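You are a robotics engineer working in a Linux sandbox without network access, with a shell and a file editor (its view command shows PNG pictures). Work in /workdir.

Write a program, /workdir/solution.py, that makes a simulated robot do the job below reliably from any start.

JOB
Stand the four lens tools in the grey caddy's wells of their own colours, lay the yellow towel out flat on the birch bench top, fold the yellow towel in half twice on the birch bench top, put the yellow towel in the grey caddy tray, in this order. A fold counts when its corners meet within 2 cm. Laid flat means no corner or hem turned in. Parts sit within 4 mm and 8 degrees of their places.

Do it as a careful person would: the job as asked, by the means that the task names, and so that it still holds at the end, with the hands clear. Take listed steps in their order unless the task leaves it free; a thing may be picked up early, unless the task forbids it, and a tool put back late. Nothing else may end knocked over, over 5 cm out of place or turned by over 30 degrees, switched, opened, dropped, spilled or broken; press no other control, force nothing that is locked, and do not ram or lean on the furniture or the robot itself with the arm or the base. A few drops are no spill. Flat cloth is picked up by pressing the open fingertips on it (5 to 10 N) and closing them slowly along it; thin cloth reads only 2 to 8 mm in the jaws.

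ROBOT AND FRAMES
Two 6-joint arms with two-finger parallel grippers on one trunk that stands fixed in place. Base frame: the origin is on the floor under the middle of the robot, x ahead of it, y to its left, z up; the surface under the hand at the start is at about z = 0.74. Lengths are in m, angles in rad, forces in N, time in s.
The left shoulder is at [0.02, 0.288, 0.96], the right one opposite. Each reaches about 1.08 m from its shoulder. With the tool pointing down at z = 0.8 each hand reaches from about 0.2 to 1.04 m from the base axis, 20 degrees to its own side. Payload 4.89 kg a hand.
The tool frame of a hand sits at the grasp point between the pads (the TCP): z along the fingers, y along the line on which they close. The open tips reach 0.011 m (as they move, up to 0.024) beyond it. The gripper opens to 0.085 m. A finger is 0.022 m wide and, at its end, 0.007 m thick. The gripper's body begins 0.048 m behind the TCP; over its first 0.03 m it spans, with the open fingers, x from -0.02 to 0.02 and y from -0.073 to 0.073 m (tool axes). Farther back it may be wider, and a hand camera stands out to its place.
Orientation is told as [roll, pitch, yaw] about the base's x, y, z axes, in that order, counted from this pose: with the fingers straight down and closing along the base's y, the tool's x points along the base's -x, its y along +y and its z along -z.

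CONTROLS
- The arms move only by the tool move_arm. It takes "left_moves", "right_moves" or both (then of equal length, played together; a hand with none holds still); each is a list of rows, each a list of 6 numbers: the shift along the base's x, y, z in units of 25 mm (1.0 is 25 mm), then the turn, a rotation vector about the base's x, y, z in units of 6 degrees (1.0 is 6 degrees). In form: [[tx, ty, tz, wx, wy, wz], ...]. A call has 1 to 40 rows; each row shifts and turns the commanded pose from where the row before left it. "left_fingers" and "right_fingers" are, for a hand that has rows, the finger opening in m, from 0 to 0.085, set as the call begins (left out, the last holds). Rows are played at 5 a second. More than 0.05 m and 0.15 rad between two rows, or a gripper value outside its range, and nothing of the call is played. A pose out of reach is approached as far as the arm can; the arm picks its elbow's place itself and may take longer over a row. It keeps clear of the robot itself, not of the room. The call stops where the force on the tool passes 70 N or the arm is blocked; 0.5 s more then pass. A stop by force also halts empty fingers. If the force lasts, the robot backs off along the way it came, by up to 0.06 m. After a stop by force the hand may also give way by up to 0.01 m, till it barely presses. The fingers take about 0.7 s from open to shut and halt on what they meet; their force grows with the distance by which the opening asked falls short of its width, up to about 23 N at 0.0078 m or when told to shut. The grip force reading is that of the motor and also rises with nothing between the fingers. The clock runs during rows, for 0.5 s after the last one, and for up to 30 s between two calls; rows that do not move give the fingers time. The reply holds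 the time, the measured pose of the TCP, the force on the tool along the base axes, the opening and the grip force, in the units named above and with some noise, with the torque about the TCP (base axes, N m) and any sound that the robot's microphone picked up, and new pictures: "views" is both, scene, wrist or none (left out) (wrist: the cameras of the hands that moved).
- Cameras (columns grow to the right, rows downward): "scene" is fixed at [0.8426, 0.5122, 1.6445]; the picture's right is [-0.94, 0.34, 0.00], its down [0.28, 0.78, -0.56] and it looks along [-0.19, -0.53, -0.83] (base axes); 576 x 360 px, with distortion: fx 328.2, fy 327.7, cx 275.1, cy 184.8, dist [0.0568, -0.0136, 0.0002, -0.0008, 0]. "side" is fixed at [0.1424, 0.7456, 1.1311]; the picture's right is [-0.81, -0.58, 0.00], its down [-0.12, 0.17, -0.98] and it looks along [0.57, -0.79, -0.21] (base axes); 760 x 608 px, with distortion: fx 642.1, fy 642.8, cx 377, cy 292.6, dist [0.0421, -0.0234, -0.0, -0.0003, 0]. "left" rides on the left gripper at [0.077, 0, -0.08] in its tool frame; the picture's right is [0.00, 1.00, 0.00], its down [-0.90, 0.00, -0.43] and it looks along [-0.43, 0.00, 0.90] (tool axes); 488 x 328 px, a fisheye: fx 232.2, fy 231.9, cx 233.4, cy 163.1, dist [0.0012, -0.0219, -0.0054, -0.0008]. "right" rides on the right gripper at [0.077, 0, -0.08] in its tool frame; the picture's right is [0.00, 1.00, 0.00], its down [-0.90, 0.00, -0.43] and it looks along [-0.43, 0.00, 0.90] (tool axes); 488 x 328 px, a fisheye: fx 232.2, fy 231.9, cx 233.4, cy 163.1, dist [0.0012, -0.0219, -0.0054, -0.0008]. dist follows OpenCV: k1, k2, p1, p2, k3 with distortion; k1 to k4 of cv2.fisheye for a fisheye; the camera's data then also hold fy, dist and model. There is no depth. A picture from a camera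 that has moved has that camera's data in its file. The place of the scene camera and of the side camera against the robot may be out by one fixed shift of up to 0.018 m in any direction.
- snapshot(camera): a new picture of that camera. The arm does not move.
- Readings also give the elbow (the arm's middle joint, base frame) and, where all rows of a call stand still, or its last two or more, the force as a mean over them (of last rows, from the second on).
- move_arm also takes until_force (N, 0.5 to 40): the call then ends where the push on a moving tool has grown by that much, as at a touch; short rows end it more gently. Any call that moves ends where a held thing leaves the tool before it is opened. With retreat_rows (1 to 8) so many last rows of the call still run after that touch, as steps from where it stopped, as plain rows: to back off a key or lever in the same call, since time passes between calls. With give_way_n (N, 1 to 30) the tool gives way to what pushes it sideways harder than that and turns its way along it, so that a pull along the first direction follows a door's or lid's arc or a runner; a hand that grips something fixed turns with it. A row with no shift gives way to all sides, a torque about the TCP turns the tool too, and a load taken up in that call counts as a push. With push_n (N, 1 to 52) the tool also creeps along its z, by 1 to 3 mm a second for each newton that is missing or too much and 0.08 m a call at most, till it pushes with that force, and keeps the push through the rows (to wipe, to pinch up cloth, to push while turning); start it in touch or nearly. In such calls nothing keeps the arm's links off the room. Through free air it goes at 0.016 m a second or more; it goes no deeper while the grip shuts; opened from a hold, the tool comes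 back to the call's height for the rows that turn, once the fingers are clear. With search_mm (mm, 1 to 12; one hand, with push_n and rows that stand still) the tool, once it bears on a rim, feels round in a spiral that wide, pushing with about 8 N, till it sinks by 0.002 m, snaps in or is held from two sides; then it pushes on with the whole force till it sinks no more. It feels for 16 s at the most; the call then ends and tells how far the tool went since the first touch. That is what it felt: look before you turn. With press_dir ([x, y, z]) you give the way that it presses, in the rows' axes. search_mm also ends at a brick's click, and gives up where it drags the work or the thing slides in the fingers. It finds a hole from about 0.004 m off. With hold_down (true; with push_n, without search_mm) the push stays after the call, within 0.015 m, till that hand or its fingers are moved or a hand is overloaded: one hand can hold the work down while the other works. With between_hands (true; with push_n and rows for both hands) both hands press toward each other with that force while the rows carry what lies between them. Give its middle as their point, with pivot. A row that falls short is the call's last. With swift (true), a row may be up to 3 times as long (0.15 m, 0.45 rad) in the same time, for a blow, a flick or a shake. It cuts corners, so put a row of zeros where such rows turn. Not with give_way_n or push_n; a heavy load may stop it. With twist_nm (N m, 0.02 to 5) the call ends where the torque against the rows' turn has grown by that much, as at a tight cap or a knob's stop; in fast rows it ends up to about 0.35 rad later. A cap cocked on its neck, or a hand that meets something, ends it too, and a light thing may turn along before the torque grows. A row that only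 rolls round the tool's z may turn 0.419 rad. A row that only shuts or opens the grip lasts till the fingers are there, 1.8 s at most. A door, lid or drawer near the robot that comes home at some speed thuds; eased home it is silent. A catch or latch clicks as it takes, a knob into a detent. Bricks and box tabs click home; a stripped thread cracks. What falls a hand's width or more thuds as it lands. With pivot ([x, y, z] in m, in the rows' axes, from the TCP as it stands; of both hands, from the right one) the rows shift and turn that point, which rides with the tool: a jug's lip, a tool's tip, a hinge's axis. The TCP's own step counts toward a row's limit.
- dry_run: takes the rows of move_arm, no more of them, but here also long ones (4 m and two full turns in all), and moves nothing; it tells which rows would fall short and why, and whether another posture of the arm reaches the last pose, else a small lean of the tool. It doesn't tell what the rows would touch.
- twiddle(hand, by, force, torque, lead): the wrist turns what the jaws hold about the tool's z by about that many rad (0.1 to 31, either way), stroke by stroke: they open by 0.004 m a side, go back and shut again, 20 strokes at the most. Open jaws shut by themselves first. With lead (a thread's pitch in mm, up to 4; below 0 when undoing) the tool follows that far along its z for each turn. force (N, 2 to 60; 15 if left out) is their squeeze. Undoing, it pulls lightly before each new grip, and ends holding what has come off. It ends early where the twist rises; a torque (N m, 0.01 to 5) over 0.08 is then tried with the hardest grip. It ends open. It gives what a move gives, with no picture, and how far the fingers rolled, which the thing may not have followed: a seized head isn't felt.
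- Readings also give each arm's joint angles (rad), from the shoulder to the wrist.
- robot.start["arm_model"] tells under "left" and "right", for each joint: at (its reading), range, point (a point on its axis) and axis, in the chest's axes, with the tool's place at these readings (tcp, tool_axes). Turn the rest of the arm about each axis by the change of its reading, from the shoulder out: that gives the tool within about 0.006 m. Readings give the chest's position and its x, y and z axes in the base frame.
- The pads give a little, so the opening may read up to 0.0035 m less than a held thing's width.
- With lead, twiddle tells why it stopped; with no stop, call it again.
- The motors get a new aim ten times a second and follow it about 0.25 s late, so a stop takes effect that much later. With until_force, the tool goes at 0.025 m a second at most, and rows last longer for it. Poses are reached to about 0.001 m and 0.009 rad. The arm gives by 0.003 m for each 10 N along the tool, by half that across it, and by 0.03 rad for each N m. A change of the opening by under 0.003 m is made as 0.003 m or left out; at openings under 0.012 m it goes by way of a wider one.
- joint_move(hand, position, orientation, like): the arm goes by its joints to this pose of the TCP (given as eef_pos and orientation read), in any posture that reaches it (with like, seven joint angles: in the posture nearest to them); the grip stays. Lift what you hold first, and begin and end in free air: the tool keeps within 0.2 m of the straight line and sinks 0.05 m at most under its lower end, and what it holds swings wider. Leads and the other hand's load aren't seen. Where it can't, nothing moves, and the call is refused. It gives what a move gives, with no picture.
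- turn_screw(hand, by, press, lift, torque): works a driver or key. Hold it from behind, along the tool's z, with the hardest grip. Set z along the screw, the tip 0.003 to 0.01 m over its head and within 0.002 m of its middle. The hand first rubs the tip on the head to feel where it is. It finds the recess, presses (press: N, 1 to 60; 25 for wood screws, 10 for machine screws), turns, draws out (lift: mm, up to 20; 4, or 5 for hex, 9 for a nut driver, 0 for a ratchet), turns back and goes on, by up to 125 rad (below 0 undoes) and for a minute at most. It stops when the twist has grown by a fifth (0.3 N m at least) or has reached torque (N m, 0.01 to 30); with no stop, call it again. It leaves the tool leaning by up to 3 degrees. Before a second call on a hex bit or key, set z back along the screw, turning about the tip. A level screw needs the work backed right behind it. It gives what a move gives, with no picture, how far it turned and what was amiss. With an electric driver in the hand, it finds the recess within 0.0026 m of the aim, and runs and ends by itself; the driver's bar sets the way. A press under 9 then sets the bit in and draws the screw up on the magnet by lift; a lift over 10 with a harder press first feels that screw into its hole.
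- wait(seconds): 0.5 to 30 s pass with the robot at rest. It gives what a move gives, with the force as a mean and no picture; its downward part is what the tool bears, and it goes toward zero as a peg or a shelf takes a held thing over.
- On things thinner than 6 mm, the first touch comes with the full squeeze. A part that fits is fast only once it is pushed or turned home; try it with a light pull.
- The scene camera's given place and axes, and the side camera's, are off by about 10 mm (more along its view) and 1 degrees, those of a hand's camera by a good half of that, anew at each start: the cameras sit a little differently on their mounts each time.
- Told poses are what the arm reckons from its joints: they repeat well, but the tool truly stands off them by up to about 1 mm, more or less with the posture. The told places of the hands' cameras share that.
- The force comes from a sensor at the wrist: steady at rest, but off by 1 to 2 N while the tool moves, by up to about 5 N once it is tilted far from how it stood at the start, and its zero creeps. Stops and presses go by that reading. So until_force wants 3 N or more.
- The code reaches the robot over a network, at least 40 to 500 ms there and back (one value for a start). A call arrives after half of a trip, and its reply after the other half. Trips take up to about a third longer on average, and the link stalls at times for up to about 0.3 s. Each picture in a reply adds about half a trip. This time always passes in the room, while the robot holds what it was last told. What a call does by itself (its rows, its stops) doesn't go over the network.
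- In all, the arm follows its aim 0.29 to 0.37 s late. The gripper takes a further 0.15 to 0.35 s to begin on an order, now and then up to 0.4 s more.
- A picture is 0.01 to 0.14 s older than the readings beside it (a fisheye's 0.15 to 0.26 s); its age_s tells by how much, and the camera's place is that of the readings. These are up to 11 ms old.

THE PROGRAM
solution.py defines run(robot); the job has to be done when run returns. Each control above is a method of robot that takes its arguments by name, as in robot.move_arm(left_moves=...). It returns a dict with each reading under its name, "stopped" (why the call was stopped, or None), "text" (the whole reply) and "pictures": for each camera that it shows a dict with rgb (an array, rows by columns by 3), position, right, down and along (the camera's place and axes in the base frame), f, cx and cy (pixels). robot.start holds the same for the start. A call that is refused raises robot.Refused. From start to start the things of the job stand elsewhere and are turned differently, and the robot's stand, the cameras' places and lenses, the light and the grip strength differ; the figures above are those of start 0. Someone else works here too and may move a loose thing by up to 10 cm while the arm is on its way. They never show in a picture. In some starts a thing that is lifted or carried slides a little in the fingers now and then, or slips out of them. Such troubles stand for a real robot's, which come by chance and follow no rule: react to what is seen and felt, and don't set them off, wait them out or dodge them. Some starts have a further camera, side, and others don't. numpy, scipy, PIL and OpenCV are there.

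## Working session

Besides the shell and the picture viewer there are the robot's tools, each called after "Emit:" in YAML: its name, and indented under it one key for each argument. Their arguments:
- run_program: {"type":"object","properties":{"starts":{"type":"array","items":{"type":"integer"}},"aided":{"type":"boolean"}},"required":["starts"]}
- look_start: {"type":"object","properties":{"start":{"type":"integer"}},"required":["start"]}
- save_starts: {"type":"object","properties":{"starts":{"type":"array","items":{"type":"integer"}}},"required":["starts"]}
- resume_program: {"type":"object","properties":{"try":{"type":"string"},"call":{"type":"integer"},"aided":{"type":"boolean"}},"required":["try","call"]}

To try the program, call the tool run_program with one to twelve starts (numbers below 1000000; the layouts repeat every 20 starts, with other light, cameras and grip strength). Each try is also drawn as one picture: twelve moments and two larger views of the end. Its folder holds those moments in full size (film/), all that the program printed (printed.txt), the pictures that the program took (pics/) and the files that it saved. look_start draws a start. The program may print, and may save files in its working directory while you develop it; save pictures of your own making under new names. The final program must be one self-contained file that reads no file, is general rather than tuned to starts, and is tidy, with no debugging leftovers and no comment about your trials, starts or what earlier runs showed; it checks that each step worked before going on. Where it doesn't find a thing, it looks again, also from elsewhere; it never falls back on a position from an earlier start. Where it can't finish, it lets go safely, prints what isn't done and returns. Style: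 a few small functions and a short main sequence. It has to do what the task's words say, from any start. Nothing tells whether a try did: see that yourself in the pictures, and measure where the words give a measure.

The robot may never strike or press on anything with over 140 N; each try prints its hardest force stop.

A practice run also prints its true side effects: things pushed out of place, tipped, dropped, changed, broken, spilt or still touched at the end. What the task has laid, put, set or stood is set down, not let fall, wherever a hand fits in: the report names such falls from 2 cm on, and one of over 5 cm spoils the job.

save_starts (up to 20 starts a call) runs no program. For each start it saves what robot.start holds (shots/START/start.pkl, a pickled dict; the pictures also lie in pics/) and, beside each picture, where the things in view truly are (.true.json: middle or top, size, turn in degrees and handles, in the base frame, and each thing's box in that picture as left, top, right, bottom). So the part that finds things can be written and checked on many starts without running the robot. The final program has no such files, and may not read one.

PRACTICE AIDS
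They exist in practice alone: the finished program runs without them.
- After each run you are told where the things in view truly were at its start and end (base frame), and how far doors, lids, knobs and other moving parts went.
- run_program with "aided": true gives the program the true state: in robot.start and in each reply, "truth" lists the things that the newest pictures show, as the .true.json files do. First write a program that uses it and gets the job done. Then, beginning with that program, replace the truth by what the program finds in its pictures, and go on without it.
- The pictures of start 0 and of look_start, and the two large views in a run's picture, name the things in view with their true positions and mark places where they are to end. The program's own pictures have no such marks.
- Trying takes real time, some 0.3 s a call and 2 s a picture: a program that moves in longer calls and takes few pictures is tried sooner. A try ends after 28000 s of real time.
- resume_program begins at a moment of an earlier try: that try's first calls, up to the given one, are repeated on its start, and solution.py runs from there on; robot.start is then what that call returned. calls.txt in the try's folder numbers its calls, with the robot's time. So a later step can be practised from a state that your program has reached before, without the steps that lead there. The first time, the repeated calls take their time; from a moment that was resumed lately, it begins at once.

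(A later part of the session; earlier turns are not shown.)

View /tmp/a.png

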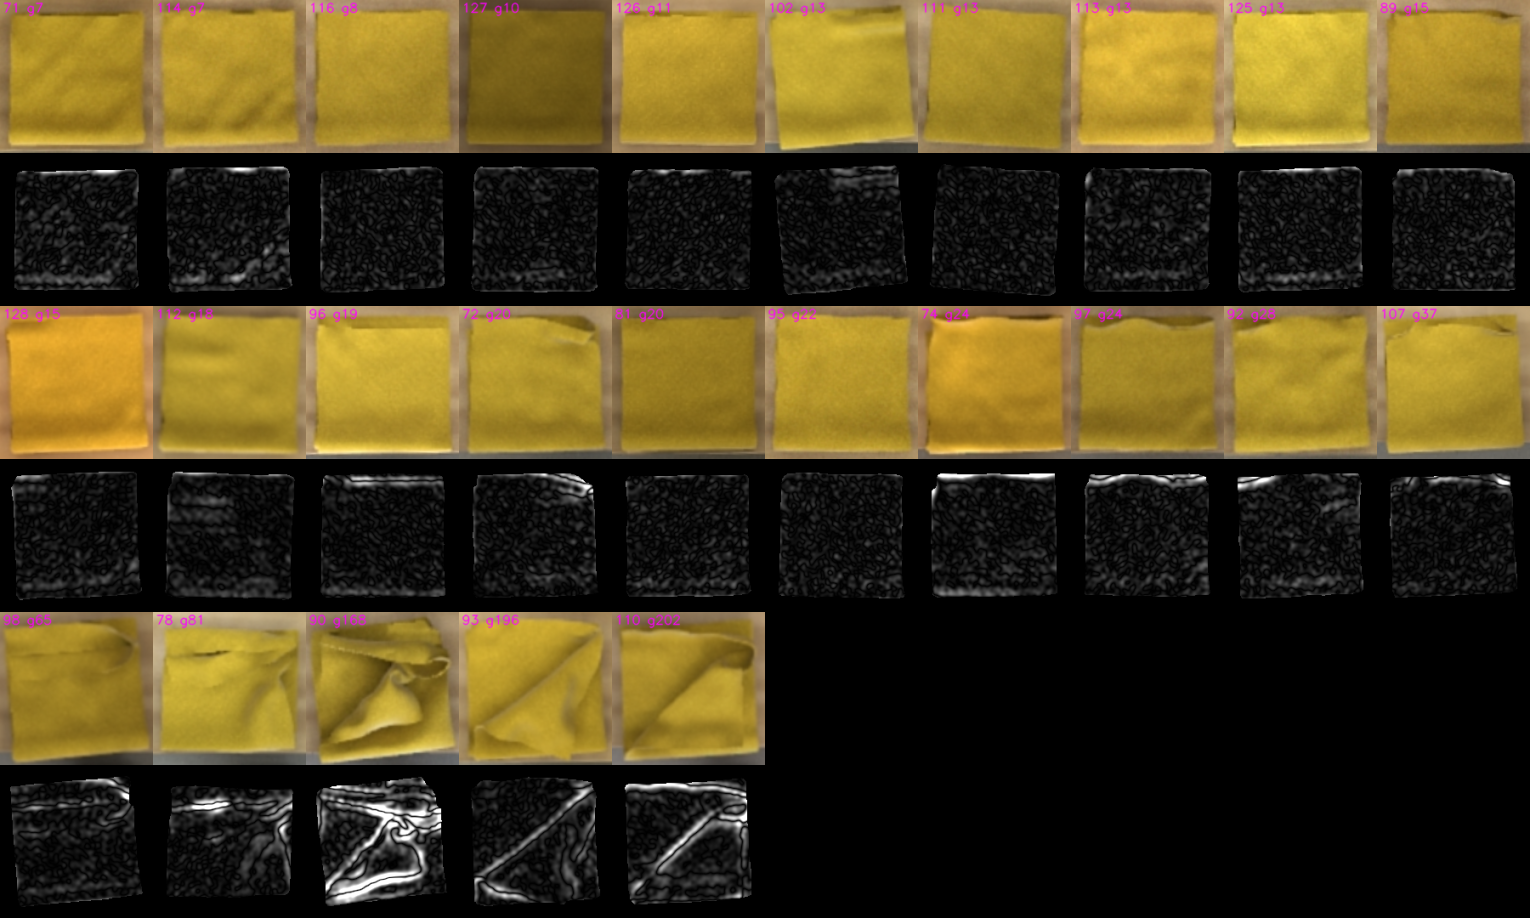

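```bash
cd /workdir/dev; wc -l p1_core.py p2_rig.py p3_tools.py p4_cloth.py e8.py; cat mk.sh; cat e8.py
```

```text
  183 p1_core.py
  113 p2_rig.py
  322 p3_tools.py
  564 p4_cloth.py
   40 e8.py
 1222 total
#!/bin/bash
cd /workdir/dev; cat p1_core.py p2_rig.py p3_tools.py p4_cloth.py "$@" dbg.py > ../solution.py; python3 -m pyflakes ../solution.py 2>/dev/null || python3 -m py_compile ../solution.py


ROUNDS, LIMIT = 30, 520
PARAMS = {}
CHOICES = dict(sweep=(0.2,), wipe=(0.02,), height=(0.004,), release=(0.06,), along=(0.025, 0.04), inset=(0.012,), opening=(0.056,), low=(0.27, 0.32), end=(0.15,), drag=(5,), pad=(0.02,), over=(0.07,), spread=(0.005,), level=(0.003,), frame=(15,),
               inset1=(0.018,), opening1=(0.045,), force1=(7,), drop1=(0.008,), release1=(0.025,), overhang1=(0.017, 0.021), short=(0.008,),
               inset2=(0.018,), slack=(0.004,), pull=(0.055,), ahead=(0.97, 1.03), release2=(0.022,), last=(0.15,), tilt=(52,), away=(0.012,),
               overhang=(0.042,), slant=(58,), slant2=(50,), drop3=(0.022,), release3=(0.035,))
def P(name):
    return PARAMS[name]
def shuffle_params():
    PARAMS.update({k: v[RNG.integers(len(v))] for k, v in CHOICES.items()})
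def check_time(rig):
    if rig.state["t"] > LIMIT: raise GiveUp("time")
def spread(folds):
    t = _Spy.it.truth.get("yellow towel")
    if not t: return None
    c = np.array(t["own_corners"]); d = sorted(round(1000 * np.linalg.norm(a - b)) for a, b in itertools.combinations(c, 2))
    return "TRUE", (d[:2] if folds == 1 else d), t["top_z"]
def finish(rig, bench, outline):
    outline = fold_once(rig, bench, outline)
    outline = outline if outline is None else fold_again(rig, bench, outline)
    return outline is not None and put_in_tray(rig, bench, outline) is not None
def run(robot):
    global RNG
    RNG = np.random.default_rng(int(1e4 * abs(sum(robot.start["left_eef_pos"]) + 7 * sum(robot.start["right_eef_pos"]))) + SEED)
    shuffle_params()
    rig, rng = Rig(robot), np.random.default_rng(0)
    try:
        bench = survey(rig)
        stow_tools(rig, bench)
        keep("mounts", mounts=rig.mounts, caddy=bench.caddy)
        while True:
            check_time(rig)
            if finish(rig, bench, spread_towel(rig, bench, rng)):
                break
        inspect_caddy(rig, bench)
    except GiveUp as e:
        dbg("GIVEUP", e)
SEED = 3
```

```bash
cd /workdir/dev; cat p4_cloth.py | head -420
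```

```text
# ---------------------------------------------------------------- seeing the towel

def aim(hand, target, distance):
    """A pose from which the camera sees the bench round a point, clear of the fingers."""
    for pitch in range(12, -50, -3):
        rotation = turn([0, 1, 0], pitch) @ upright()
        position = above(target, 0) - rotation @ (CAMERA + distance * unit([-0.22, 0, 1]))
        if in_reach(hand, position, rotation):
            break
    return position, rotation


def overview(rig, xy, distance):
    """The left camera's view of the bench round a point, with the right hand out of the way."""
    aside = above([xy[0] - 0.15, min(xy[1] - 0.38, -0.25)], 0.28), upright()
    rig.move({"left": [aim("left", xy, distance)], "right": [aside]}, rest=2, views="wrist", fingers=0.085)
    return rig.view("left")


def bare(view, points):
    """Whether nothing but wood or the towel shows at these points."""
    return sample(view.clear, view.project(points))


def work_spot(view, bench):
    """The middle of the bare patch beside the caddy, nearest the robot, that best takes the spread towel."""
    grid = np.stack(np.meshgrid(*[np.arange(-0.4, 0.4, 0.005)] * 2, indexing="ij"), axis=-1) + bench.spot
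    free = bare(view, above(grid, 0)).astype(np.float32)
    free[abs(grid - bench.tray()[0] + [0.03, 0]).max(axis=2) < 0.12] = 0
    tight, wide = (cv2.blur(free, size, borderType=cv2.BORDER_CONSTANT) for size in ((71, 77), (101, 77)))
    score = tight + 0.2 * cv2.blur(wide, (21, 1)) - 0.3 * grid[..., 0]
    return grid[np.unravel_index(score.argmax(), score.shape)]


def front_edge(view, xy):
    """The x of the bench's front edge on the near side of a point."""
    grid = np.stack(np.meshgrid(np.arange(-0.3, 0, 0.0005), np.linspace(-0.25, 0.25, 41)), axis=-1) + xy
    rgb = sample(view.rgb, view.project(above(grid, 0)))
    warmth = (rgb[..., 0] - rgb[..., 2]).clip(0, 0.5)
    return np.median([grid[0, 10 + np.correlate(row, np.repeat([-1, 1], 10)).argmax(), 0] for row in warmth])


def towel_outline(view, height=0.003):
    """The towel's outline at this height: points 2 mm apart, anticlockwise, or None."""
    rgb = cv2.resize(view.rgb, None, fx=3, fy=3, interpolation=cv2.INTER_LINEAR)
    mask = cv2.morphologyEx(colour_mask(rgb, "yellow"), cv2.MORPH_CLOSE, np.ones((5, 5)))
    contour = max(cv2.findContours(mask, cv2.RETR_EXTERNAL, cv2.CHAIN_APPROX_NONE)[0], key=cv2.contourArea, default=[])
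    if len(contour) < 200:
        return None
    points = view.hit((contour[::3, 0] - 1) / 3, height)
    if cv2.contourArea(points.astype(np.float32), True) < 0:
        points = points[::-1]
    points = np.vstack([points, points[:1]])
    length = np.r_[0, np.cumsum(np.linalg.norm(np.diff(points, axis=0), axis=1))]
    return np.column_stack([np.interp(np.arange(0, length[-1], 0.002), length, p) for p in points.T])


def find_towel(rig, xy, distance):
    """A view centred on the towel, sought first round xy, and its outline."""
    for offset in ((0, 0), (0, -0.25), (0, 0.25), (0.15, 0)):
        view = overview(rig, xy + offset, distance if offset == (0, 0) else 0.55)
        outline = towel_outline(view)
        if outline is not None and np.linalg.norm(middle(outline) - xy - offset) > 0.08:
            view = overview(rig, middle(outline), distance)
            outline = towel_outline(view)
        if outline is not None:
            return view, outline
    raise GiveUp("the towel was not found")


def middle(outline):
    return (outline.max(axis=0) + outline.min(axis=0)) / 2


def cover(outline):
    """The share of the spread towel's area that the outline holds."""
    return cv2.contourArea(outline.astype(np.float32)) / TOWEL ** 2


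Vertex = collections.namedtuple("Vertex", "xy angle outward missing")


def vertices(outline):
    """The outline's outward corners; of a towel that is nearly spread, where its four corners belong."""
    if cover(outline) > 0.9:
        return [Vertex(xy, 90, heading(xy - middle(outline)), max(1.4 * gap - 0.005, 0))
                for xy, gap in zip(quadrangle(outline), measure(outline)[1])]
    ahead, behind = (heading((np.roll(outline, k, axis=0) - outline).T) for k in (-16, 16))
    angles = (behind - ahead) % 360
    sharpest = np.min([np.roll(angles, k) for k in range(-12, 13)], axis=0)
    return [Vertex(outline[i], angles[i], ahead[i] + angles[i] / 2 + 180, 0)
            for i in np.flatnonzero((angles == sharpest) & (angles < 150))]


def quadrangle(outline, yaw=0):
    """Where four straight edges fitted to the outline meet: far left, far right, near right, near left along yaw."""
    box = cv2.boxPoints(cv2.minAreaRect(outline.astype(np.float32)))
    box = box[np.argsort((yaw + 90 - heading((box - box.mean(axis=0)).T)) % 360)]
    ends, lines = [np.linalg.norm(outline - corner, axis=1).argmin() for corner in box], []
    for start, end in zip(np.roll(ends, -1), ends):
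        edge = np.roll(outline, -start, axis=0)[:max((end - start) % len(outline), 8)]
        edge = edge[len(edge) // 8:-(len(edge) // 8)]
        normal = np.linalg.svd(edge - edge.mean(axis=0))[2][1]
        lines.append([*normal, -normal @ edge.mean(axis=0)])
    meets = np.cross(np.roll(lines, 1, axis=0), lines)
    return meets[:, :2] / (meets[:, 2:] + 1e-12)


def measure(outline, yaw=0):
    """The lengths of the far, right, near and left edge, and how far the outline falls short of each corner."""
    corners = quadrangle(outline, yaw)
    return (np.linalg.norm(corners - np.roll(corners, -1, axis=0), axis=1),
            np.linalg.norm(outline - corners[:, None], axis=2).min(axis=1))


def is_flat(outline):
    sides, gaps = measure(outline)
    return cover(outline) > 0.96 and sides.min() > 0.97 * TOWEL and gaps.max() < 0.011


# ---------------------------------------------------------------- pinching the towel

Pinch = collections.namedtuple("Pinch", "cost xy rotation outward opening force edge splay")


def tip_pose(xy, height, rotation):
    """The pose that has the fingertips at this height over xy."""
    return above(xy, height + 0.011 * abs(rotation[2, 0]) + 0.012 * abs(rotation[2, 1])) - 0.024 * rotation[:, 2], rotation


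def splayed(yaw, splay):
    """The hand turned by yaw, its wrist leaning toward the camera's side."""
    return turn([*direction(yaw + 90), 0], -splay) @ upright(yaw)


def level_grip(hand, xy, yaw, splay=0):
    """The turn of the hand, nearest that splay, that reaches xy with both fingertips on the bench, or None."""
    for lean in sorted(range(-32, 33, 4), key=lambda lean: abs(lean - splay)):
        if -172 < yaw * SIDE[hand] < 130 and in_reach(hand, *tip_pose(xy, 0.03, splayed(yaw, lean))):
            return splayed(yaw, lean)
    return None


def carry_pose(hand, xy, height, yaw, outward=None, splay=0):
    rotation = level_grip(hand, xy, yaw, splay) if height < 0.05 else None
    if rotation is None:
        rotation = leaned(hand, above(xy, height + 0.03), splayed(yaw, splay), outward)[1]
    return tip_pose(xy, height, rotation)


def pinch_at(hand, outline, xy, yaw, outward, opening, force=7, splay=0):
    """The pinch that closes on xy with the hand turned so, or None where it is out of reach."""
    rotation, distances = level_grip(hand, xy, yaw, splay), np.linalg.norm(outline - xy, axis=1)
    if rotation is None:
        return None
    cost = 0.002 * np.degrees(np.arccos(-rotation[2, 2].clip(-1, 1))) + 0.00003 * abs(yaw)
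    return Pinch(cost, xy, rotation, outward, opening, force, outline[distances < distances.min() + 0.048], splay)


def has_room(pinch, view, bench):
    points = hand_points(pinch.opening + 0.006) @ pinch.rotation.T + tip_pose(pinch.xy, 0, pinch.rotation)[0]
    return bare(view, above(points[points[:, 2] < TABLE + 0.015], 0)).all() and clearance(points, bench.places()) > 0.008


def hem_pinches(hand, view, outline, vertex, bench):
    """Ways to pinch beside a vertex, closing along one of its two edges so that its tip stays uncreased."""
    found = []
    for sense, flip in itertools.product((1, -1), (90, -90)):
        outward = vertex.outward + sense * min(vertex.angle, 110) / 2
        xy = vertex.xy - (P("along") + vertex.missing) * direction(outward) - sense * P("inset") * direction(outward - 90)
        pinch = pinch_at(hand, outline, xy, wrap(outward + flip), outward, P("opening"))
        if pinch and has_room(pinch, view, bench):
            found.append(pinch._replace(rotation=turn([*direction(outward + 90), 0], 2) @ pinch.rotation))
    return found


def edge_shift(view, edge, span=0.012):
    """How far a stretch of the towel's outline has moved, or None if it is not seen."""
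    steps = np.roll(edge, -2, axis=0) - np.roll(edge, 2, axis=0)
    good = np.linalg.norm(steps, axis=1) < 0.01
    points = above(edge[good], 0.003)
    normals = view.project(points + 0.3 * np.cross(above(steps[good], -TABLE), [0, 0, 1])) - view.project(points)
    mask = cv2.GaussianBlur(view.mask("yellow"), (0, 0), 2)
    stay = 1 - 0.03 * np.linspace(-1, 1, 25) ** 2
    shift, share = slide(view, mask, points, normals, span, span / 12, lambda d: d * np.outer(stay, stay).reshape(-1, 1))
    dbg("   edge", shift, share)  #D
    return shift if share > 0.1 else None


def squeeze(rig, plans, again):
    """Press the open fingertips on the cloth and close them; return the pinches that hold nothing."""
    hands, press = list(plans), dict(rows=3, push_n=max(p.force for p in plans.values()), press_dir=[0, 0, -1])
    settle = dict(press, rows=7)
    rig.move({h: [tip_pose(p.xy, 0.006, p.rotation)] for h, p in plans.items()}, step=0.01, until_force=12, views="wrist")
    if again:
        rig.grip(hands, None, **settle)
        rig.grip(hands, P("mid"), **press)
        rig.shift(hands, [0, 0, 0.008], views="wrist")
        rig.grip(hands, again, views="wrist")
    rig.grip(hands, None, **settle)
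    rig.grip(hands, PARAMS.get("shut", 0.0), **press)
    rig.shift(hands, [0, 0, 0.012], step=0.012, views="wrist")
    return {h: p for h, p in plans.items() if not rig.holding(h)}


def take(rig, plans, follow=True, again=None):
    """Pinch the cloth as planned; return the pinches made, or None with the hands open and clear."""
    path = {h: [leaned(h, above(p.xy, 0.17), p.rotation), tip_pose(p.xy, 0.05, p.rotation)] for h, p in plans.items()}
    made = {}
    for attempt in range(3):
        if not rig.move(path, fingers={h: p.opening for h, p in plans.items()}, rest=2, views="wrist"):
            break
        shifts = {h: shift for h, p in plans.items() if (shift := edge_shift(rig.view(h), p.edge)) is not None}
        if len(shifts) < len(plans) and not attempt:
            break
        plans = {h: p._replace(xy=p.xy + shifts.get(h, 0), edge=p.edge + shifts.get(h, 0)) if follow else p for h, p in plans.items()}
        made.update(plans)
        keep("pinch", plans=dict(plans), params=dict(PARAMS), attempt=attempt)  #D
        missed = squeeze(rig, plans, again)
        dbg("PINCH", attempt, *["%s o%.3f w%.4f/%.0f" % (h, p.opening, rig.width(h), rig.state[h + "_gripper_force"]) for h, p in plans.items()])  #D
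        if not missed:
            return made
        plans = {h: p._replace(opening=min(p.opening + 0.014, 0.084), xy=p.xy - 0.007 * direction(p.outward))
                 for h, p in missed.items()}
        path = {h: [tip_pose(p.xy, 0.05, p.rotation)] for h, p in plans.items()}
    return let_go(rig, list(made or plans))


def carry(rig, poses, **options):
    """Move the hands on to their poses, also when the cloth slips out of one of them."""
    for _ in range(3):
        if rig.move({h: [pose] for h, pose in poses.items()}, **options) or "left the tool" not in (rig.state["stopped"] or ""):
            break


def let_go(rig, hands, strokes=None, opening=0.04, **options):
    """Open the hands and lift them; with strokes, smooth the pinched cloth down on the way."""
    if strokes:
        rig.move({h: [(rig.pose(h)[0] + [*strokes[h], 0], rig.pose(h)[1])] for h in hands}, step=0.01, fingers=opening, views="wrist", **options)
    else:
        rig.grip(hands, opening)
    rig.move({h: [leaned(h, above(rig.pose(h)[0], max(TRAVEL, rig.pose(h)[0][2] - TABLE)), rig.pose(h)[1])] for h in hands}, views="wrist")


class Pair:
    """Both hands, carrying the towel stretched between two pinches."""

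    def __init__(self, rig, pinches):
        self.rig, self.pinches = rig, pinches
        chord = pinches["left"].xy - pinches["right"].xy
        self.start, self.half = pinches["right"].xy + chord / 2, np.linalg.norm(chord) / 2
        self.skew = wrap(heading(chord) - 90)
        self.yaws = {h: wrap(yaw_of(p.rotation) - self.skew, -20 * SIDE[h]) for h, p in pinches.items()}

    def poses(self, xy, height, skew=0, lean=0):
        poses = {h: carry_pose(h, xy + SIDE[h] * self.half * direction(90 + skew), height,
                               self.yaws[h] + skew, [1, 0], p.splay) for h, p in self.pinches.items()}
        if lean:
            poses["right"] = tip_pose(xy - self.half * direction(90 + skew), height, turn([*direction(90 + skew), 0], lean) @ upright(self.yaws["right"] + skew))
        return poses

    def go(self, xy, height, skew=0, lean=0, **options):
        """Carry the towel there; tell whether both hands still hold it."""
        carry(self.rig, self.poses(xy, height, skew, lean), **options)
        return all(self.rig.holding(h) for h in BOTH)

    def stretch(self):
        poses = {h: self.rig.pose(h) for h in BOTH}
        self.rig.move({h: [(p + [0, SIDE[h] * (0.21 - self.half), 0], r)] for h, (p, r) in poses.items()},
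                      step=0.005, until_force=3, views="both")
        self.half += (self.rig.pose("left")[0] - self.rig.pose("right")[0] - poses["left"][0] + poses["right"][0])[1] / 2 - 0.003


# ---------------------------------------------------------------- spreading the towel

def choose_pair(view, outline, bench, whim):
    """A pinch for each hand at the two vertices most like the ends of one hem, best on the far side."""
    tips = vertices(outline)
    ways = {(h, i): hem_pinches(h, view, outline, v, bench) for h in BOTH for i, v in enumerate(tips)}
    farness, fullness = np.interp(cover(outline), [0.35, 0.45], [0.08, 0.3]), np.interp(cover(outline), [0.55, 0.9], [0.6, 5])
    costs = [0.0015 * min(abs(v.angle - 88), 40 if v.angle < 88 else 90) - farness * v.xy[0] + whim() for v in tips]
    options = []
    for (i, p), (j, q) in itertools.permutations(enumerate(tips), 2):
        length, skew = np.linalg.norm(p.xy - q.xy), wrap(heading(p.xy - q.xy) - 90)
        if length > 0.15 and abs(skew) < 100:
            aside = (outline - q.xy) @ direction(skew)
            cost = costs[i] + costs[j] + fullness * abs(length - TOWEL) + 0.6 * min(aside.max(), -aside.min()) + 0.0002 * abs(skew)
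            options += [(cost + sum(c.cost + 0.001 * abs(wrap(c.outward - skew - 90 * side)) for c, side in ((a, 1), (b, -1))), {"left": a, "right": b})
                        for a in ways["left", i] for b in ways["right", j]]
    for _, plans in sorted(options, key=lambda option: option[0]):
        carried = Pair(None, plans).poses(bench.spot, 0.16)
        if (arms_apart({h: tip_pose(p.xy, 0, p.rotation) for h, p in plans.items()}) and arms_apart(carried)
                and all(-150 < SIDE[h] * yaw_of(rotation) < 120 for h, (_, rotation) in carried.items())):
            return plans
    return None


def lay_down(rig, hand, spot):
    """Hang the towel from one hand and lay it lengthwise on the work spot."""
    other = BOTH[hand == "left"]
    park(rig, other)
    here, rotation = rig.pose(hand)
    for xy, height in ((here, 0.38), (spot + [0.04, -0.1 * SIDE[hand]], 0.38), (spot + [-0.06, 0.15 * SIDE[hand]], 0.03)):
        carry(rig, {hand: carry_pose(hand, xy, height, yaw_of(rotation))})
    let_go(rig, [hand])


def shake_out(rig, view, outline, bench, rng):
    """Bring the towel to the work spot with one hand, by a tip of it or else by its middle."""
    ways = [(way.cost + 0.0005 * v.angle, h, way) for v in vertices(outline) for h in BOTH
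            for way in hem_pinches(h, view, outline, v, bench)]
    centre = max(outline[::8] * 0.3 + 0.7 * middle(outline),
                 key=lambda xy: cv2.pointPolygonTest(outline.astype(np.float32), tuple(xy), True))
    for hand, yaw in itertools.product(BOTH, range(-90, 91, 30)):
        way = pinch_at(hand, outline, centre, yaw, yaw, 0.06)
        if way and clearance(hand_points(0.06) @ way.rotation.T + above(centre, 0.024), bench.places()) > 0.008:
            ways.append((way.cost + 0.1, hand, way))
    if not ways:
        raise GiveUp("the towel lies out of reach")
    _, hand, way = min(ways, key=lambda option: option[0] + 0.05 * rng.random())
    keep("plan", outline=outline, plans={hand: way})  #D
    park(rig, BOTH[hand == "left"])
    if take(rig, {hand: way}):
        lay_down(rig, hand, bench.spot)


def drape(rig, pair, spot):
    """Lift the towel by two points, draw it taut and lay it down toward the robot."""
    pair.half -= 0.005
    if pair.go((pair.start + spot) / 2, 0.16, pair.skew / 2) and pair.go(spot - [0.03, 0], 0.35):
        pair.stretch()
        far = spot + [next((x for x in np.arange(0.23, 0, -0.01)
                            if all(r[2, 2] < -0.52 for _, r in pair.poses(spot + [x, 0], 0.33).values())), 0), 0]
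        dbg("   way", -1, "run-up", far - spot, "half", pair.half)  #D
        if all(map(rig.holding, BOTH)) and pair.go(far, 0.33, rest=2) and pair.go(far, P("low")):
            end = spot - [0.15 if pair.half < 0.17 else 0.08, 0]
            pair.go(end + [0.04, 0], 0.03, step=0.03)
            pair.go(end, P("height"), step=0.02, views="wrist")
            return let_go(rig, BOTH, {h: [-P("wipe"), 0.01 * SIDE[h]] for h in BOTH}, P("release"))
    holders = [h for h in BOTH if rig.holding(h)]
    return lay_down(rig, holders[0], spot) if holders else let_go(rig, BOTH)


def drag(rig, starts, ends):
    """Press the towel with both hands' fingertips and slide it over the bench."""
    turns = {h: level_grip(h, max(starts[h], ends[h], key=lambda xy: xy[0]), 0) for h in BOTH}
    if any(rotation is None for rotation in turns.values()):
        return
    press = dict(push_n=P("drag"), press_dir=[0, 0, -1])
    rig.move({h: [tip_pose(starts[h], 0.05, turns[h])] for h in BOTH}, fingers=P("pad"))
    rig.move({h: [tip_pose(starts[h], 0.005, turns[h])] for h in BOTH}, step=0.012, until_force=12, views="wrist")
    rig.grip(BOTH, None, rows=3, **press)
    rig.move({h: [(rig.pose(h)[0] + [*(ends[h] - starts[h]), 0], turns[h])] for h in BOTH}, step=0.012, views="wrist", **press)
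    rig.shift(BOTH, [0, 0, 0.08], step=0.02, views="wrist")


def pad_place(outline, xy, inward):
    """The first place from xy on at which both fingertips rest on the towel."""
    for place in xy + np.outer(np.arange(0, 0.08, 0.004), inward):
        if all(cv2.pointPolygonTest(outline.astype(np.float32), tuple(place + offset), False) > 0
               for offset in itertools.product((-0.009, 0.009), (-0.02, 0.02))):
            break
    return place


def smooth(rig, bench, outline):
    """Slide the near hem off the bench so that it hangs open, and draw it back over the edge."""
    corners = quadrangle(outline)
    x = min(corners[2:, 0].mean() + 0.09, corners[:2, 0].mean() - 0.63 * TOWEL)
    starts = {h: pad_place(outline, [x, np.interp(x, *corners[side].T) - 0.04 * SIDE[h]], [0, -SIDE[h]])
              for h, side in zip(BOTH, ([3, 0], [2, 1]))}
    half = (starts["left"] - starts["right"])[1] / 2 + P("spread")
    drag(rig, starts, {h: np.array([bench.front + 0.018, bench.spot[1] + SIDE[h] * half]) for h in BOTH})
    outline = find_towel(rig, bench.spot - [0.05, 0], 0.45)[1]
    keep("plan", outline=outline, plans={})  #D
    corners = dict(zip(BOTH, quadrangle(outline)))
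    starts = {h: pad_place(outline, corners[h] - [0.014, 0.03 * SIDE[h]], [-0.7, -0.7 * SIDE[h]]) for h in BOTH}
    drag(rig, starts, {h: starts[h] + [bench.front + TOWEL + 0.025, bench.spot[1] + SIDE[h] * TOWEL / 2] - corners[h] for h in BOTH})


def press_corners(rig, outline):
    """Brush each corner that looks blunt outward with the shut fingers and press it flat."""
    for hand, xy, gap in zip(("left", "right", "right", "left"), quadrangle(outline), measure(outline)[1]):
        if gap > 0.0065:
            start, end = (carry_pose(hand, xy + inset * unit(middle(outline) - xy), 0.004, 0) for inset in (0.035 + 2 * gap, 0.01))
            park(rig, BOTH[hand == "left"])
            rig.move({hand: [leaned(hand, above(start[0], TRAVEL), start[1]), (start[0] + [0, 0, 0.04], start[1])]}, fingers=0.0)
            rig.move({hand: [start, end]}, step=0.015)
            rig.grip([hand], None, rows=3, push_n=6, press_dir=[0, 0, -1])
            rig.shift([hand], [0, 0, 0.05], step=0.025)


def spread_towel(rig, bench, rng):
    """Drape and smooth the towel until it lies flat; return its outline."""
    smoothed, misses, pressed, covers = 0, 0, False, [0, 0]
    for _ in range(ROUNDS):
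        shuffle_params()  #D
        view, outline = find_towel(rig, bench.spot, 0.52)
        bench.spot = work_spot(view, bench)
        bench.front = bench.front or front_edge(view, bench.spot)
        dbg("ROUND cover %.2f" % cover(outline), is_flat(outline), *measure(outline), bench.spot - bench.caddy[:2], PARAMS)  #D
        keep("round", outline=outline, params=dict(PARAMS), way=-1)  #D
        placed = np.linalg.norm(middle(outline) - bench.spot) < 0.07
        sides, gaps = measure(outline)
        if placed and smoothed and not pressed and cover(outline) > 0.96 and gaps.max() > 0.0065:
            keep("plan", outline=outline, plans={})  #D
            press_corners(rig, outline)
            pressed = True
            continue
        if is_flat(outline) and placed and smoothed:
            keep("plan", outline=outline, plans={})  #D
            return outline
        pressed = False
        check_time(rig)  #D
        nearly = cover(outline) > 0.65 and sides[0] > 0.85 * TOWEL
        if placed and nearly and smoothed < (2 if gaps[:2].max() < 0.011 else 1):
            keep("plan", outline=outline, plans={})  #D
            smooth(rig, bench, outline)
```

```bash
cd /workdir/dev; sed -n '420,600p' p4_cloth.py; cat dbg.py
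```

```text
            smooth(rig, bench, outline)
            smoothed += 1
            continue
        covers.append(cover(outline))
        stuck = covers[-1] < max(covers[:-2]) + 0.05
        plans = choose_pair(view, outline, bench, lambda: (0.08 if stuck else 0.015) * rng.random()) if misses < 3 else None
        if plans is None:
            shake_out(rig, view, outline, bench, rng)
            smoothed, misses = 0, 0
            continue
        keep("plan", outline=outline, plans=plans)  #D
        if pinches := take(rig, plans):
            smoothed, misses = 0, 0
            drape(rig, Pair(rig, pinches), bench.spot)
        else:
            misses += 1
    raise GiveUp("the towel could not be laid flat")


# ---------------------------------------------------------------- folding the towel

def is_folded(outline, times):
    """Whether the outline is that of the towel folded in half so many times, with no layer standing out."""
    sides, gaps = measure(outline)
    dbg("FOLD%d" % times, sides, gaps, spread(times), [0], PARAMS)  #D
    return (abs(sides / TOWEL - [0.5, 1 / times] * 2) < [0.05, 0.15 if times == 1 else 0.06] * 2).all()


def see_fold(rig, xy, times):
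    outline = find_towel(rig, xy, 0.4)[1]
    keep("fold", stage=times, outline=outline, params=dict(PARAMS))  #D
    if times == 2: rig.look("left", aim("left", 0.5 * quadrangle(outline)[0] + 0.5 * middle(outline), 0.2)); keep("close", outline=outline)  #D
    return outline if is_folded(outline, times) else None


def fold_once(rig, bench, outline):
    """Lift the towel by both ends of its middle line and lay it down doubled, one end out over the bench's edge."""
    corners = quadrangle(outline)
    ends = {"left": corners[[0, 3]].mean(axis=0), "right": corners[[1, 2]].mean(axis=0)}
    across = heading(ends["left"] - ends["right"])
    plans = {h: pinch_at(h, outline, ends[h] - SIDE[h] * P("inset1") * direction(across), across,
                         across - 90 + 90 * SIDE[h], P("opening1"), P("force1")) for h in BOTH}
    pinches = None not in plans.values() and take(rig, plans, follow=False)
    if not pinches:
        return None
    pair = Pair(rig, pinches)
    end = np.array([bench.front + TOWEL / 2 - P("overhang1") - pair.half, bench.spot[1] - 0.13])
    pair.go(pair.start, 0.17, pair.skew, step=0.02, views="wrist")
    for offset, height, skew in (((-0.05, 0.09), 0.17, 0), ((-0.05, 0.09), 0.08, 0), ((-0.02, 0.08), 0.08, -22), ((-0.01, 0.08), 0.08, -45),
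                                 ((0, 0.07), 0.075, -68), ((0, 0.05), 0.055, -90), ((0, 0), P("drop1"), -90)):
        pair.go(end + offset + pair.half * direction(90 + skew), height, skew, -0.28 * skew, step=0.02, views="wrist")
    rig.grip(BOTH, P("release1"), views="wrist")
    rig.move({h: [(p + [0, 0, 0.04] - 0.04 * r[:, 2], r)] for h in BOTH for p, r in [rig.pose(h)]}, step=0.025, views="wrist")
    return see_fold(rig, end + [0.14, 0.06], 1)


def finger_pose(hand, xy, height, slant, opening=0.0, yaw=0):
    """The pose with the fingers one over the other, pointed along yaw by slant, and the lower one's tip over xy."""
    for slant in range(slant, max(slant, 20) + 1, 5):
        rotation = turn([0, 0, 1], yaw) @ turn([0, 1, 0], -slant) @ splayed(-90 * SIDE[hand], 16)
        position = above(xy, height) - rotation @ [0, -SIDE[hand] * opening / 2, 0.024 - 1.8 * opening ** 2]
        if in_reach(hand, position, rotation, 0.785):
            break
    return position, rotation


def take_at_edge(rig, places, slant, overhang):
    """Bring the lower fingers up under cloth that stands out over the bench's edge, and close on its faces."""
    def path(slant, *stations):
        return {h: [finger_pose(h, xy - [short, 0], min(0.015 - opening * np.sin(np.radians(slant)), 0.008), slant, opening)
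                    for opening, short in stations] for h, xy in places.items()}

    before, under = (0.085, overhang + 0.008), (0.085, 0)
    rig.move({h: [finger_pose(h, xy - [overhang, 0], 0.09, 15, 0.085)] for h, xy in places.items()}, fingers=0.085)
    slant = next((s for s in range(slant, 35, -4) if rig.can_reach(path(s + 3, before, under, (0, 0.01)))), 35)
    dbg("REPORT slant", slant)  #D
    rig.move(path(slant, before), views="wrist")
    rig.move(path(slant, under), step=0.01, until_force=5, views="wrist")
    for opening in (0.055, 0.028, 0.0):
        rig.move(path(slant, (opening, 0)), fingers=opening, rest=2 if opening else 4, views="wrist")
    return all(map(rig.holding, places))


def fold_again(rig, bench, outline):
    """Take the doubled towel's near corners by their faces, draw it toward the edge and lay them on its far ones."""
    corners, inset = quadrangle(outline), {h: np.array([0, SIDE[h] * P("inset2")]) for h in BOTH}
    grips = {h: np.array([bench.front - 0.003, corners[i, 1]]) - inset[h] for h, i in zip(BOTH, (3, 2))}
    if not take_at_edge(rig, grips, P("slant2"), P("overhang1")):
        return let_go(rig, BOTH)
    rig.move({h: [finger_pose(h, xy - [0.025, 0], 0.05, 25), finger_pose(h, xy - [P("pull"), 0], 0.13, 15)] for h, xy in grips.items()},
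             step=0.015, rest=2, views="wrist")
    edge, slid = outline[np.linalg.norm(outline - corners[0], axis=1) < 0.08], np.array([-0.125, 0])
    for span in (0.036, 0.008):
        shift = edge_shift(rig.view("left"), edge + slid, span)
        slid += 0 if shift is None else shift
    free = {h: far[0] - grips[h][0] - TOWEL / 2 - P("slack") for h, far in zip(BOTH, corners)}
    hinges = {h: far + slid - inset[h] - [TOWEL / 2 + P("slack"), 0] for h, far in zip(BOTH, corners)}
    dbg("REPORT far", corners[:2] + slid, slid, np.mean(list(free.values())), grips)  #D
    for ahead, height, slant in ((0, 0.93, 0), (0.35, 0.72, -10), (0.65, 0.45, -25), (0.85, 0.26, -40), (P("ahead"), P("last"), -P("tilt"))):
        poses = {h: finger_pose(h, hinges[h] + [ahead * free[h], 0], height * free[h], slant) for h in BOTH}
        carry(rig, poses, step=0.015, views="wrist")
    rig.grip(BOTH, P("release2"), views="wrist")
    rig.move({h: [(p + [0, SIDE[h] * (P("inset2") + 0.025), 0], r)] for h, (p, r) in poses.items()}, step=P("away"), views="wrist")
    rig.shift(BOTH, [0, 0, 0.06])
    return see_fold(rig, corners[:2].mean(axis=0) + slid - [0.08, 0], 2)


def push_to_edge(rig, bench, outline):
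    """Push the folded towel from behind until its crease stands out over the bench's edge; return its place there."""
    goal = bench.front + TOWEL / 2 - P("overhang")
    for _ in range(3):
        back, crease = quadrangle(outline).reshape(2, 2, 2).mean(axis=1)
        dbg("REPORT push", back[0] - goal, crease[0] - bench.front)  #D
        if back[0] < goal + 0.012:
            return np.array([bench.front - 0.003, crease[1]])
        rig.move({"left": [tip_pose(back + [0.022, 0], 0.05, upright())]}, fingers=0.07)
        rig.move({"left": [tip_pose(back + [0.022, 0], -0.012, upright())]}, step=0.01, until_force=4, views="wrist")
        rig.shift(["left"], [goal - back[0] - 0.011, 0, 0], step=0.008, push_n=3, press_dir=[0, 0, -1], views="wrist")
        rig.move({"left": [(rig.pose("left")[0] + [0.01, 0, height], upright()) for height in (0.002, 0.06)]})
        outline = find_towel(rig, np.array([bench.front + 0.04, crease[1]]), 0.36)[1]
    return None


def put_in_tray(rig, bench, outline):
    """Take the folded towel by its last crease and draw it over the bench and the rim into the tray."""
    inspect_caddy(rig, bench)
    xy = push_to_edge(rig, bench, outline)
    park(rig, "left")
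    if xy is None or not take_at_edge(rig, {"right": xy}, P("slant"), P("overhang")):
        return let_go(rig, ["right"])
    width = rig.width("right")  #D
    tray, yaw = bench.tray()
    left = direction(yaw + 90)
    for place, height, slant, course in ((xy - [0.05, 0], 0.05, 10, 0), (xy + [0.1, 0], 0.055, -15, 0),
                                         ([tray[0] - 0.08, xy[1] - 0.02], 0.055, -15, -30), (tray + 0.21 * left, 0.06, -20, -75),
                                         (tray + 0.1 * left, 0.06, -25, yaw - 90), (tray + 0.03 * left, 0.05, -25, yaw - 90),
                                         (tray - 0.022 * left, P("drop3"), -30, yaw - 90)):
        carry(rig, {"right": finger_pose("right", place, height, slant, yaw=course)}, step=0.02, views="wrist")
    rig.grip(["right"], P("release3"), views="wrist")
    rig.shift(["right"], -0.08 * rig.pose("right")[1][:, 2], step=0.015)
    outline = towel_outline(rig.look("right", aim("right", tray, 0.33), fingers=0.085), 0.008)
    keep("fold", stage=3, outline=outline, params=dict(PARAMS))  #D
    inside = outline is not None and abs((outline - tray) @ np.c_[direction(yaw), left]).max() < TRAY / 2
    dbg("REPORT tray", inside, inside and middle(outline) - tray, width)  #D
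    return outline if inside and is_folded(outline, 2) else None


import pickle as _pickle, time as _time, traceback as _tb
_LOG = []
_F = open("dbg.txt", "w")
def dbg(*a):
    print(*[np.round(x, 4).tolist() if isinstance(x, (np.ndarray, np.floating)) else x for x in a], file=_F, flush=True)
def truth(st, name):
    return next((t for t in st.get("truth") or [] if t["name"] == name), None)
def keep(tag, **kw):
    if "plans" in kw: kw["plans"] = {h: p._asdict() for h, p in kw["plans"].items()}
    _LOG.append(dict(tag=tag, **kw))
class _Spy:
    def __init__(s, robot):
        _Spy.it = s; s._r = robot; s.start = robot.start; s.Refused = robot.Refused; s.n = 0; s.t0 = _time.time(); s.truth = {}
        s._see(robot.start)
    def _see(s, st):
        for t in st.get("truth") or []: s.truth[t["name"]] = t
    def __getattr__(s, name):
        def call(**kw):
            s.n += 1
            st = getattr(s._r, name)(**kw); s._see(st)
            if "t" in st:
                hs = [h for h in SIDE if h + "_moves" in kw]
                opts = {k: (round(v, 4) if isinstance(v, float) else v) for k, v in kw.items() if not k.endswith("_moves") and v != "none"}
                extra = [l[:110] for l in st["text"].split("\n") if not l.startswith(("left_", "right_", "chest", "t:")) and "allow a turn" not in l]
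                dbg("#%d t=%.1f r=%.0f" % (s.n, st["t"], _time.time() - s.t0), len(kw.get(hs[0] + "_moves")) if hs else name, *["%s %s %s F%s w%.4f/%.0f" % (h[0].upper(), st[h + "_eef_pos"], np.degrees(st[h + "_orientation"]).round().astype(int).tolist(), st[h + "_ft_force"], st[h + "_gripper_width"], st[h + "_gripper_force"]) for h in hs], opts, *extra)
            if st.get("pictures"):
                _LOG.append(dict(tag="pic", n=s.n, st=st))
                t = truth(st, "yellow towel")
                if t and getattr(s, "last", None) != t["own_corners"]:
                    s.last = t["own_corners"]; dbg("      towel", t["own_corners"], t["top_z"], t["lies_open"])
            return st
        return call
_run = run
def run(robot):
    try:
        _run(_Spy(robot))
    except Exception:
        dbg(_tb.format_exc()); raise
    finally:
        _pickle.dump(_LOG, open("log.pkl", "wb"))
```

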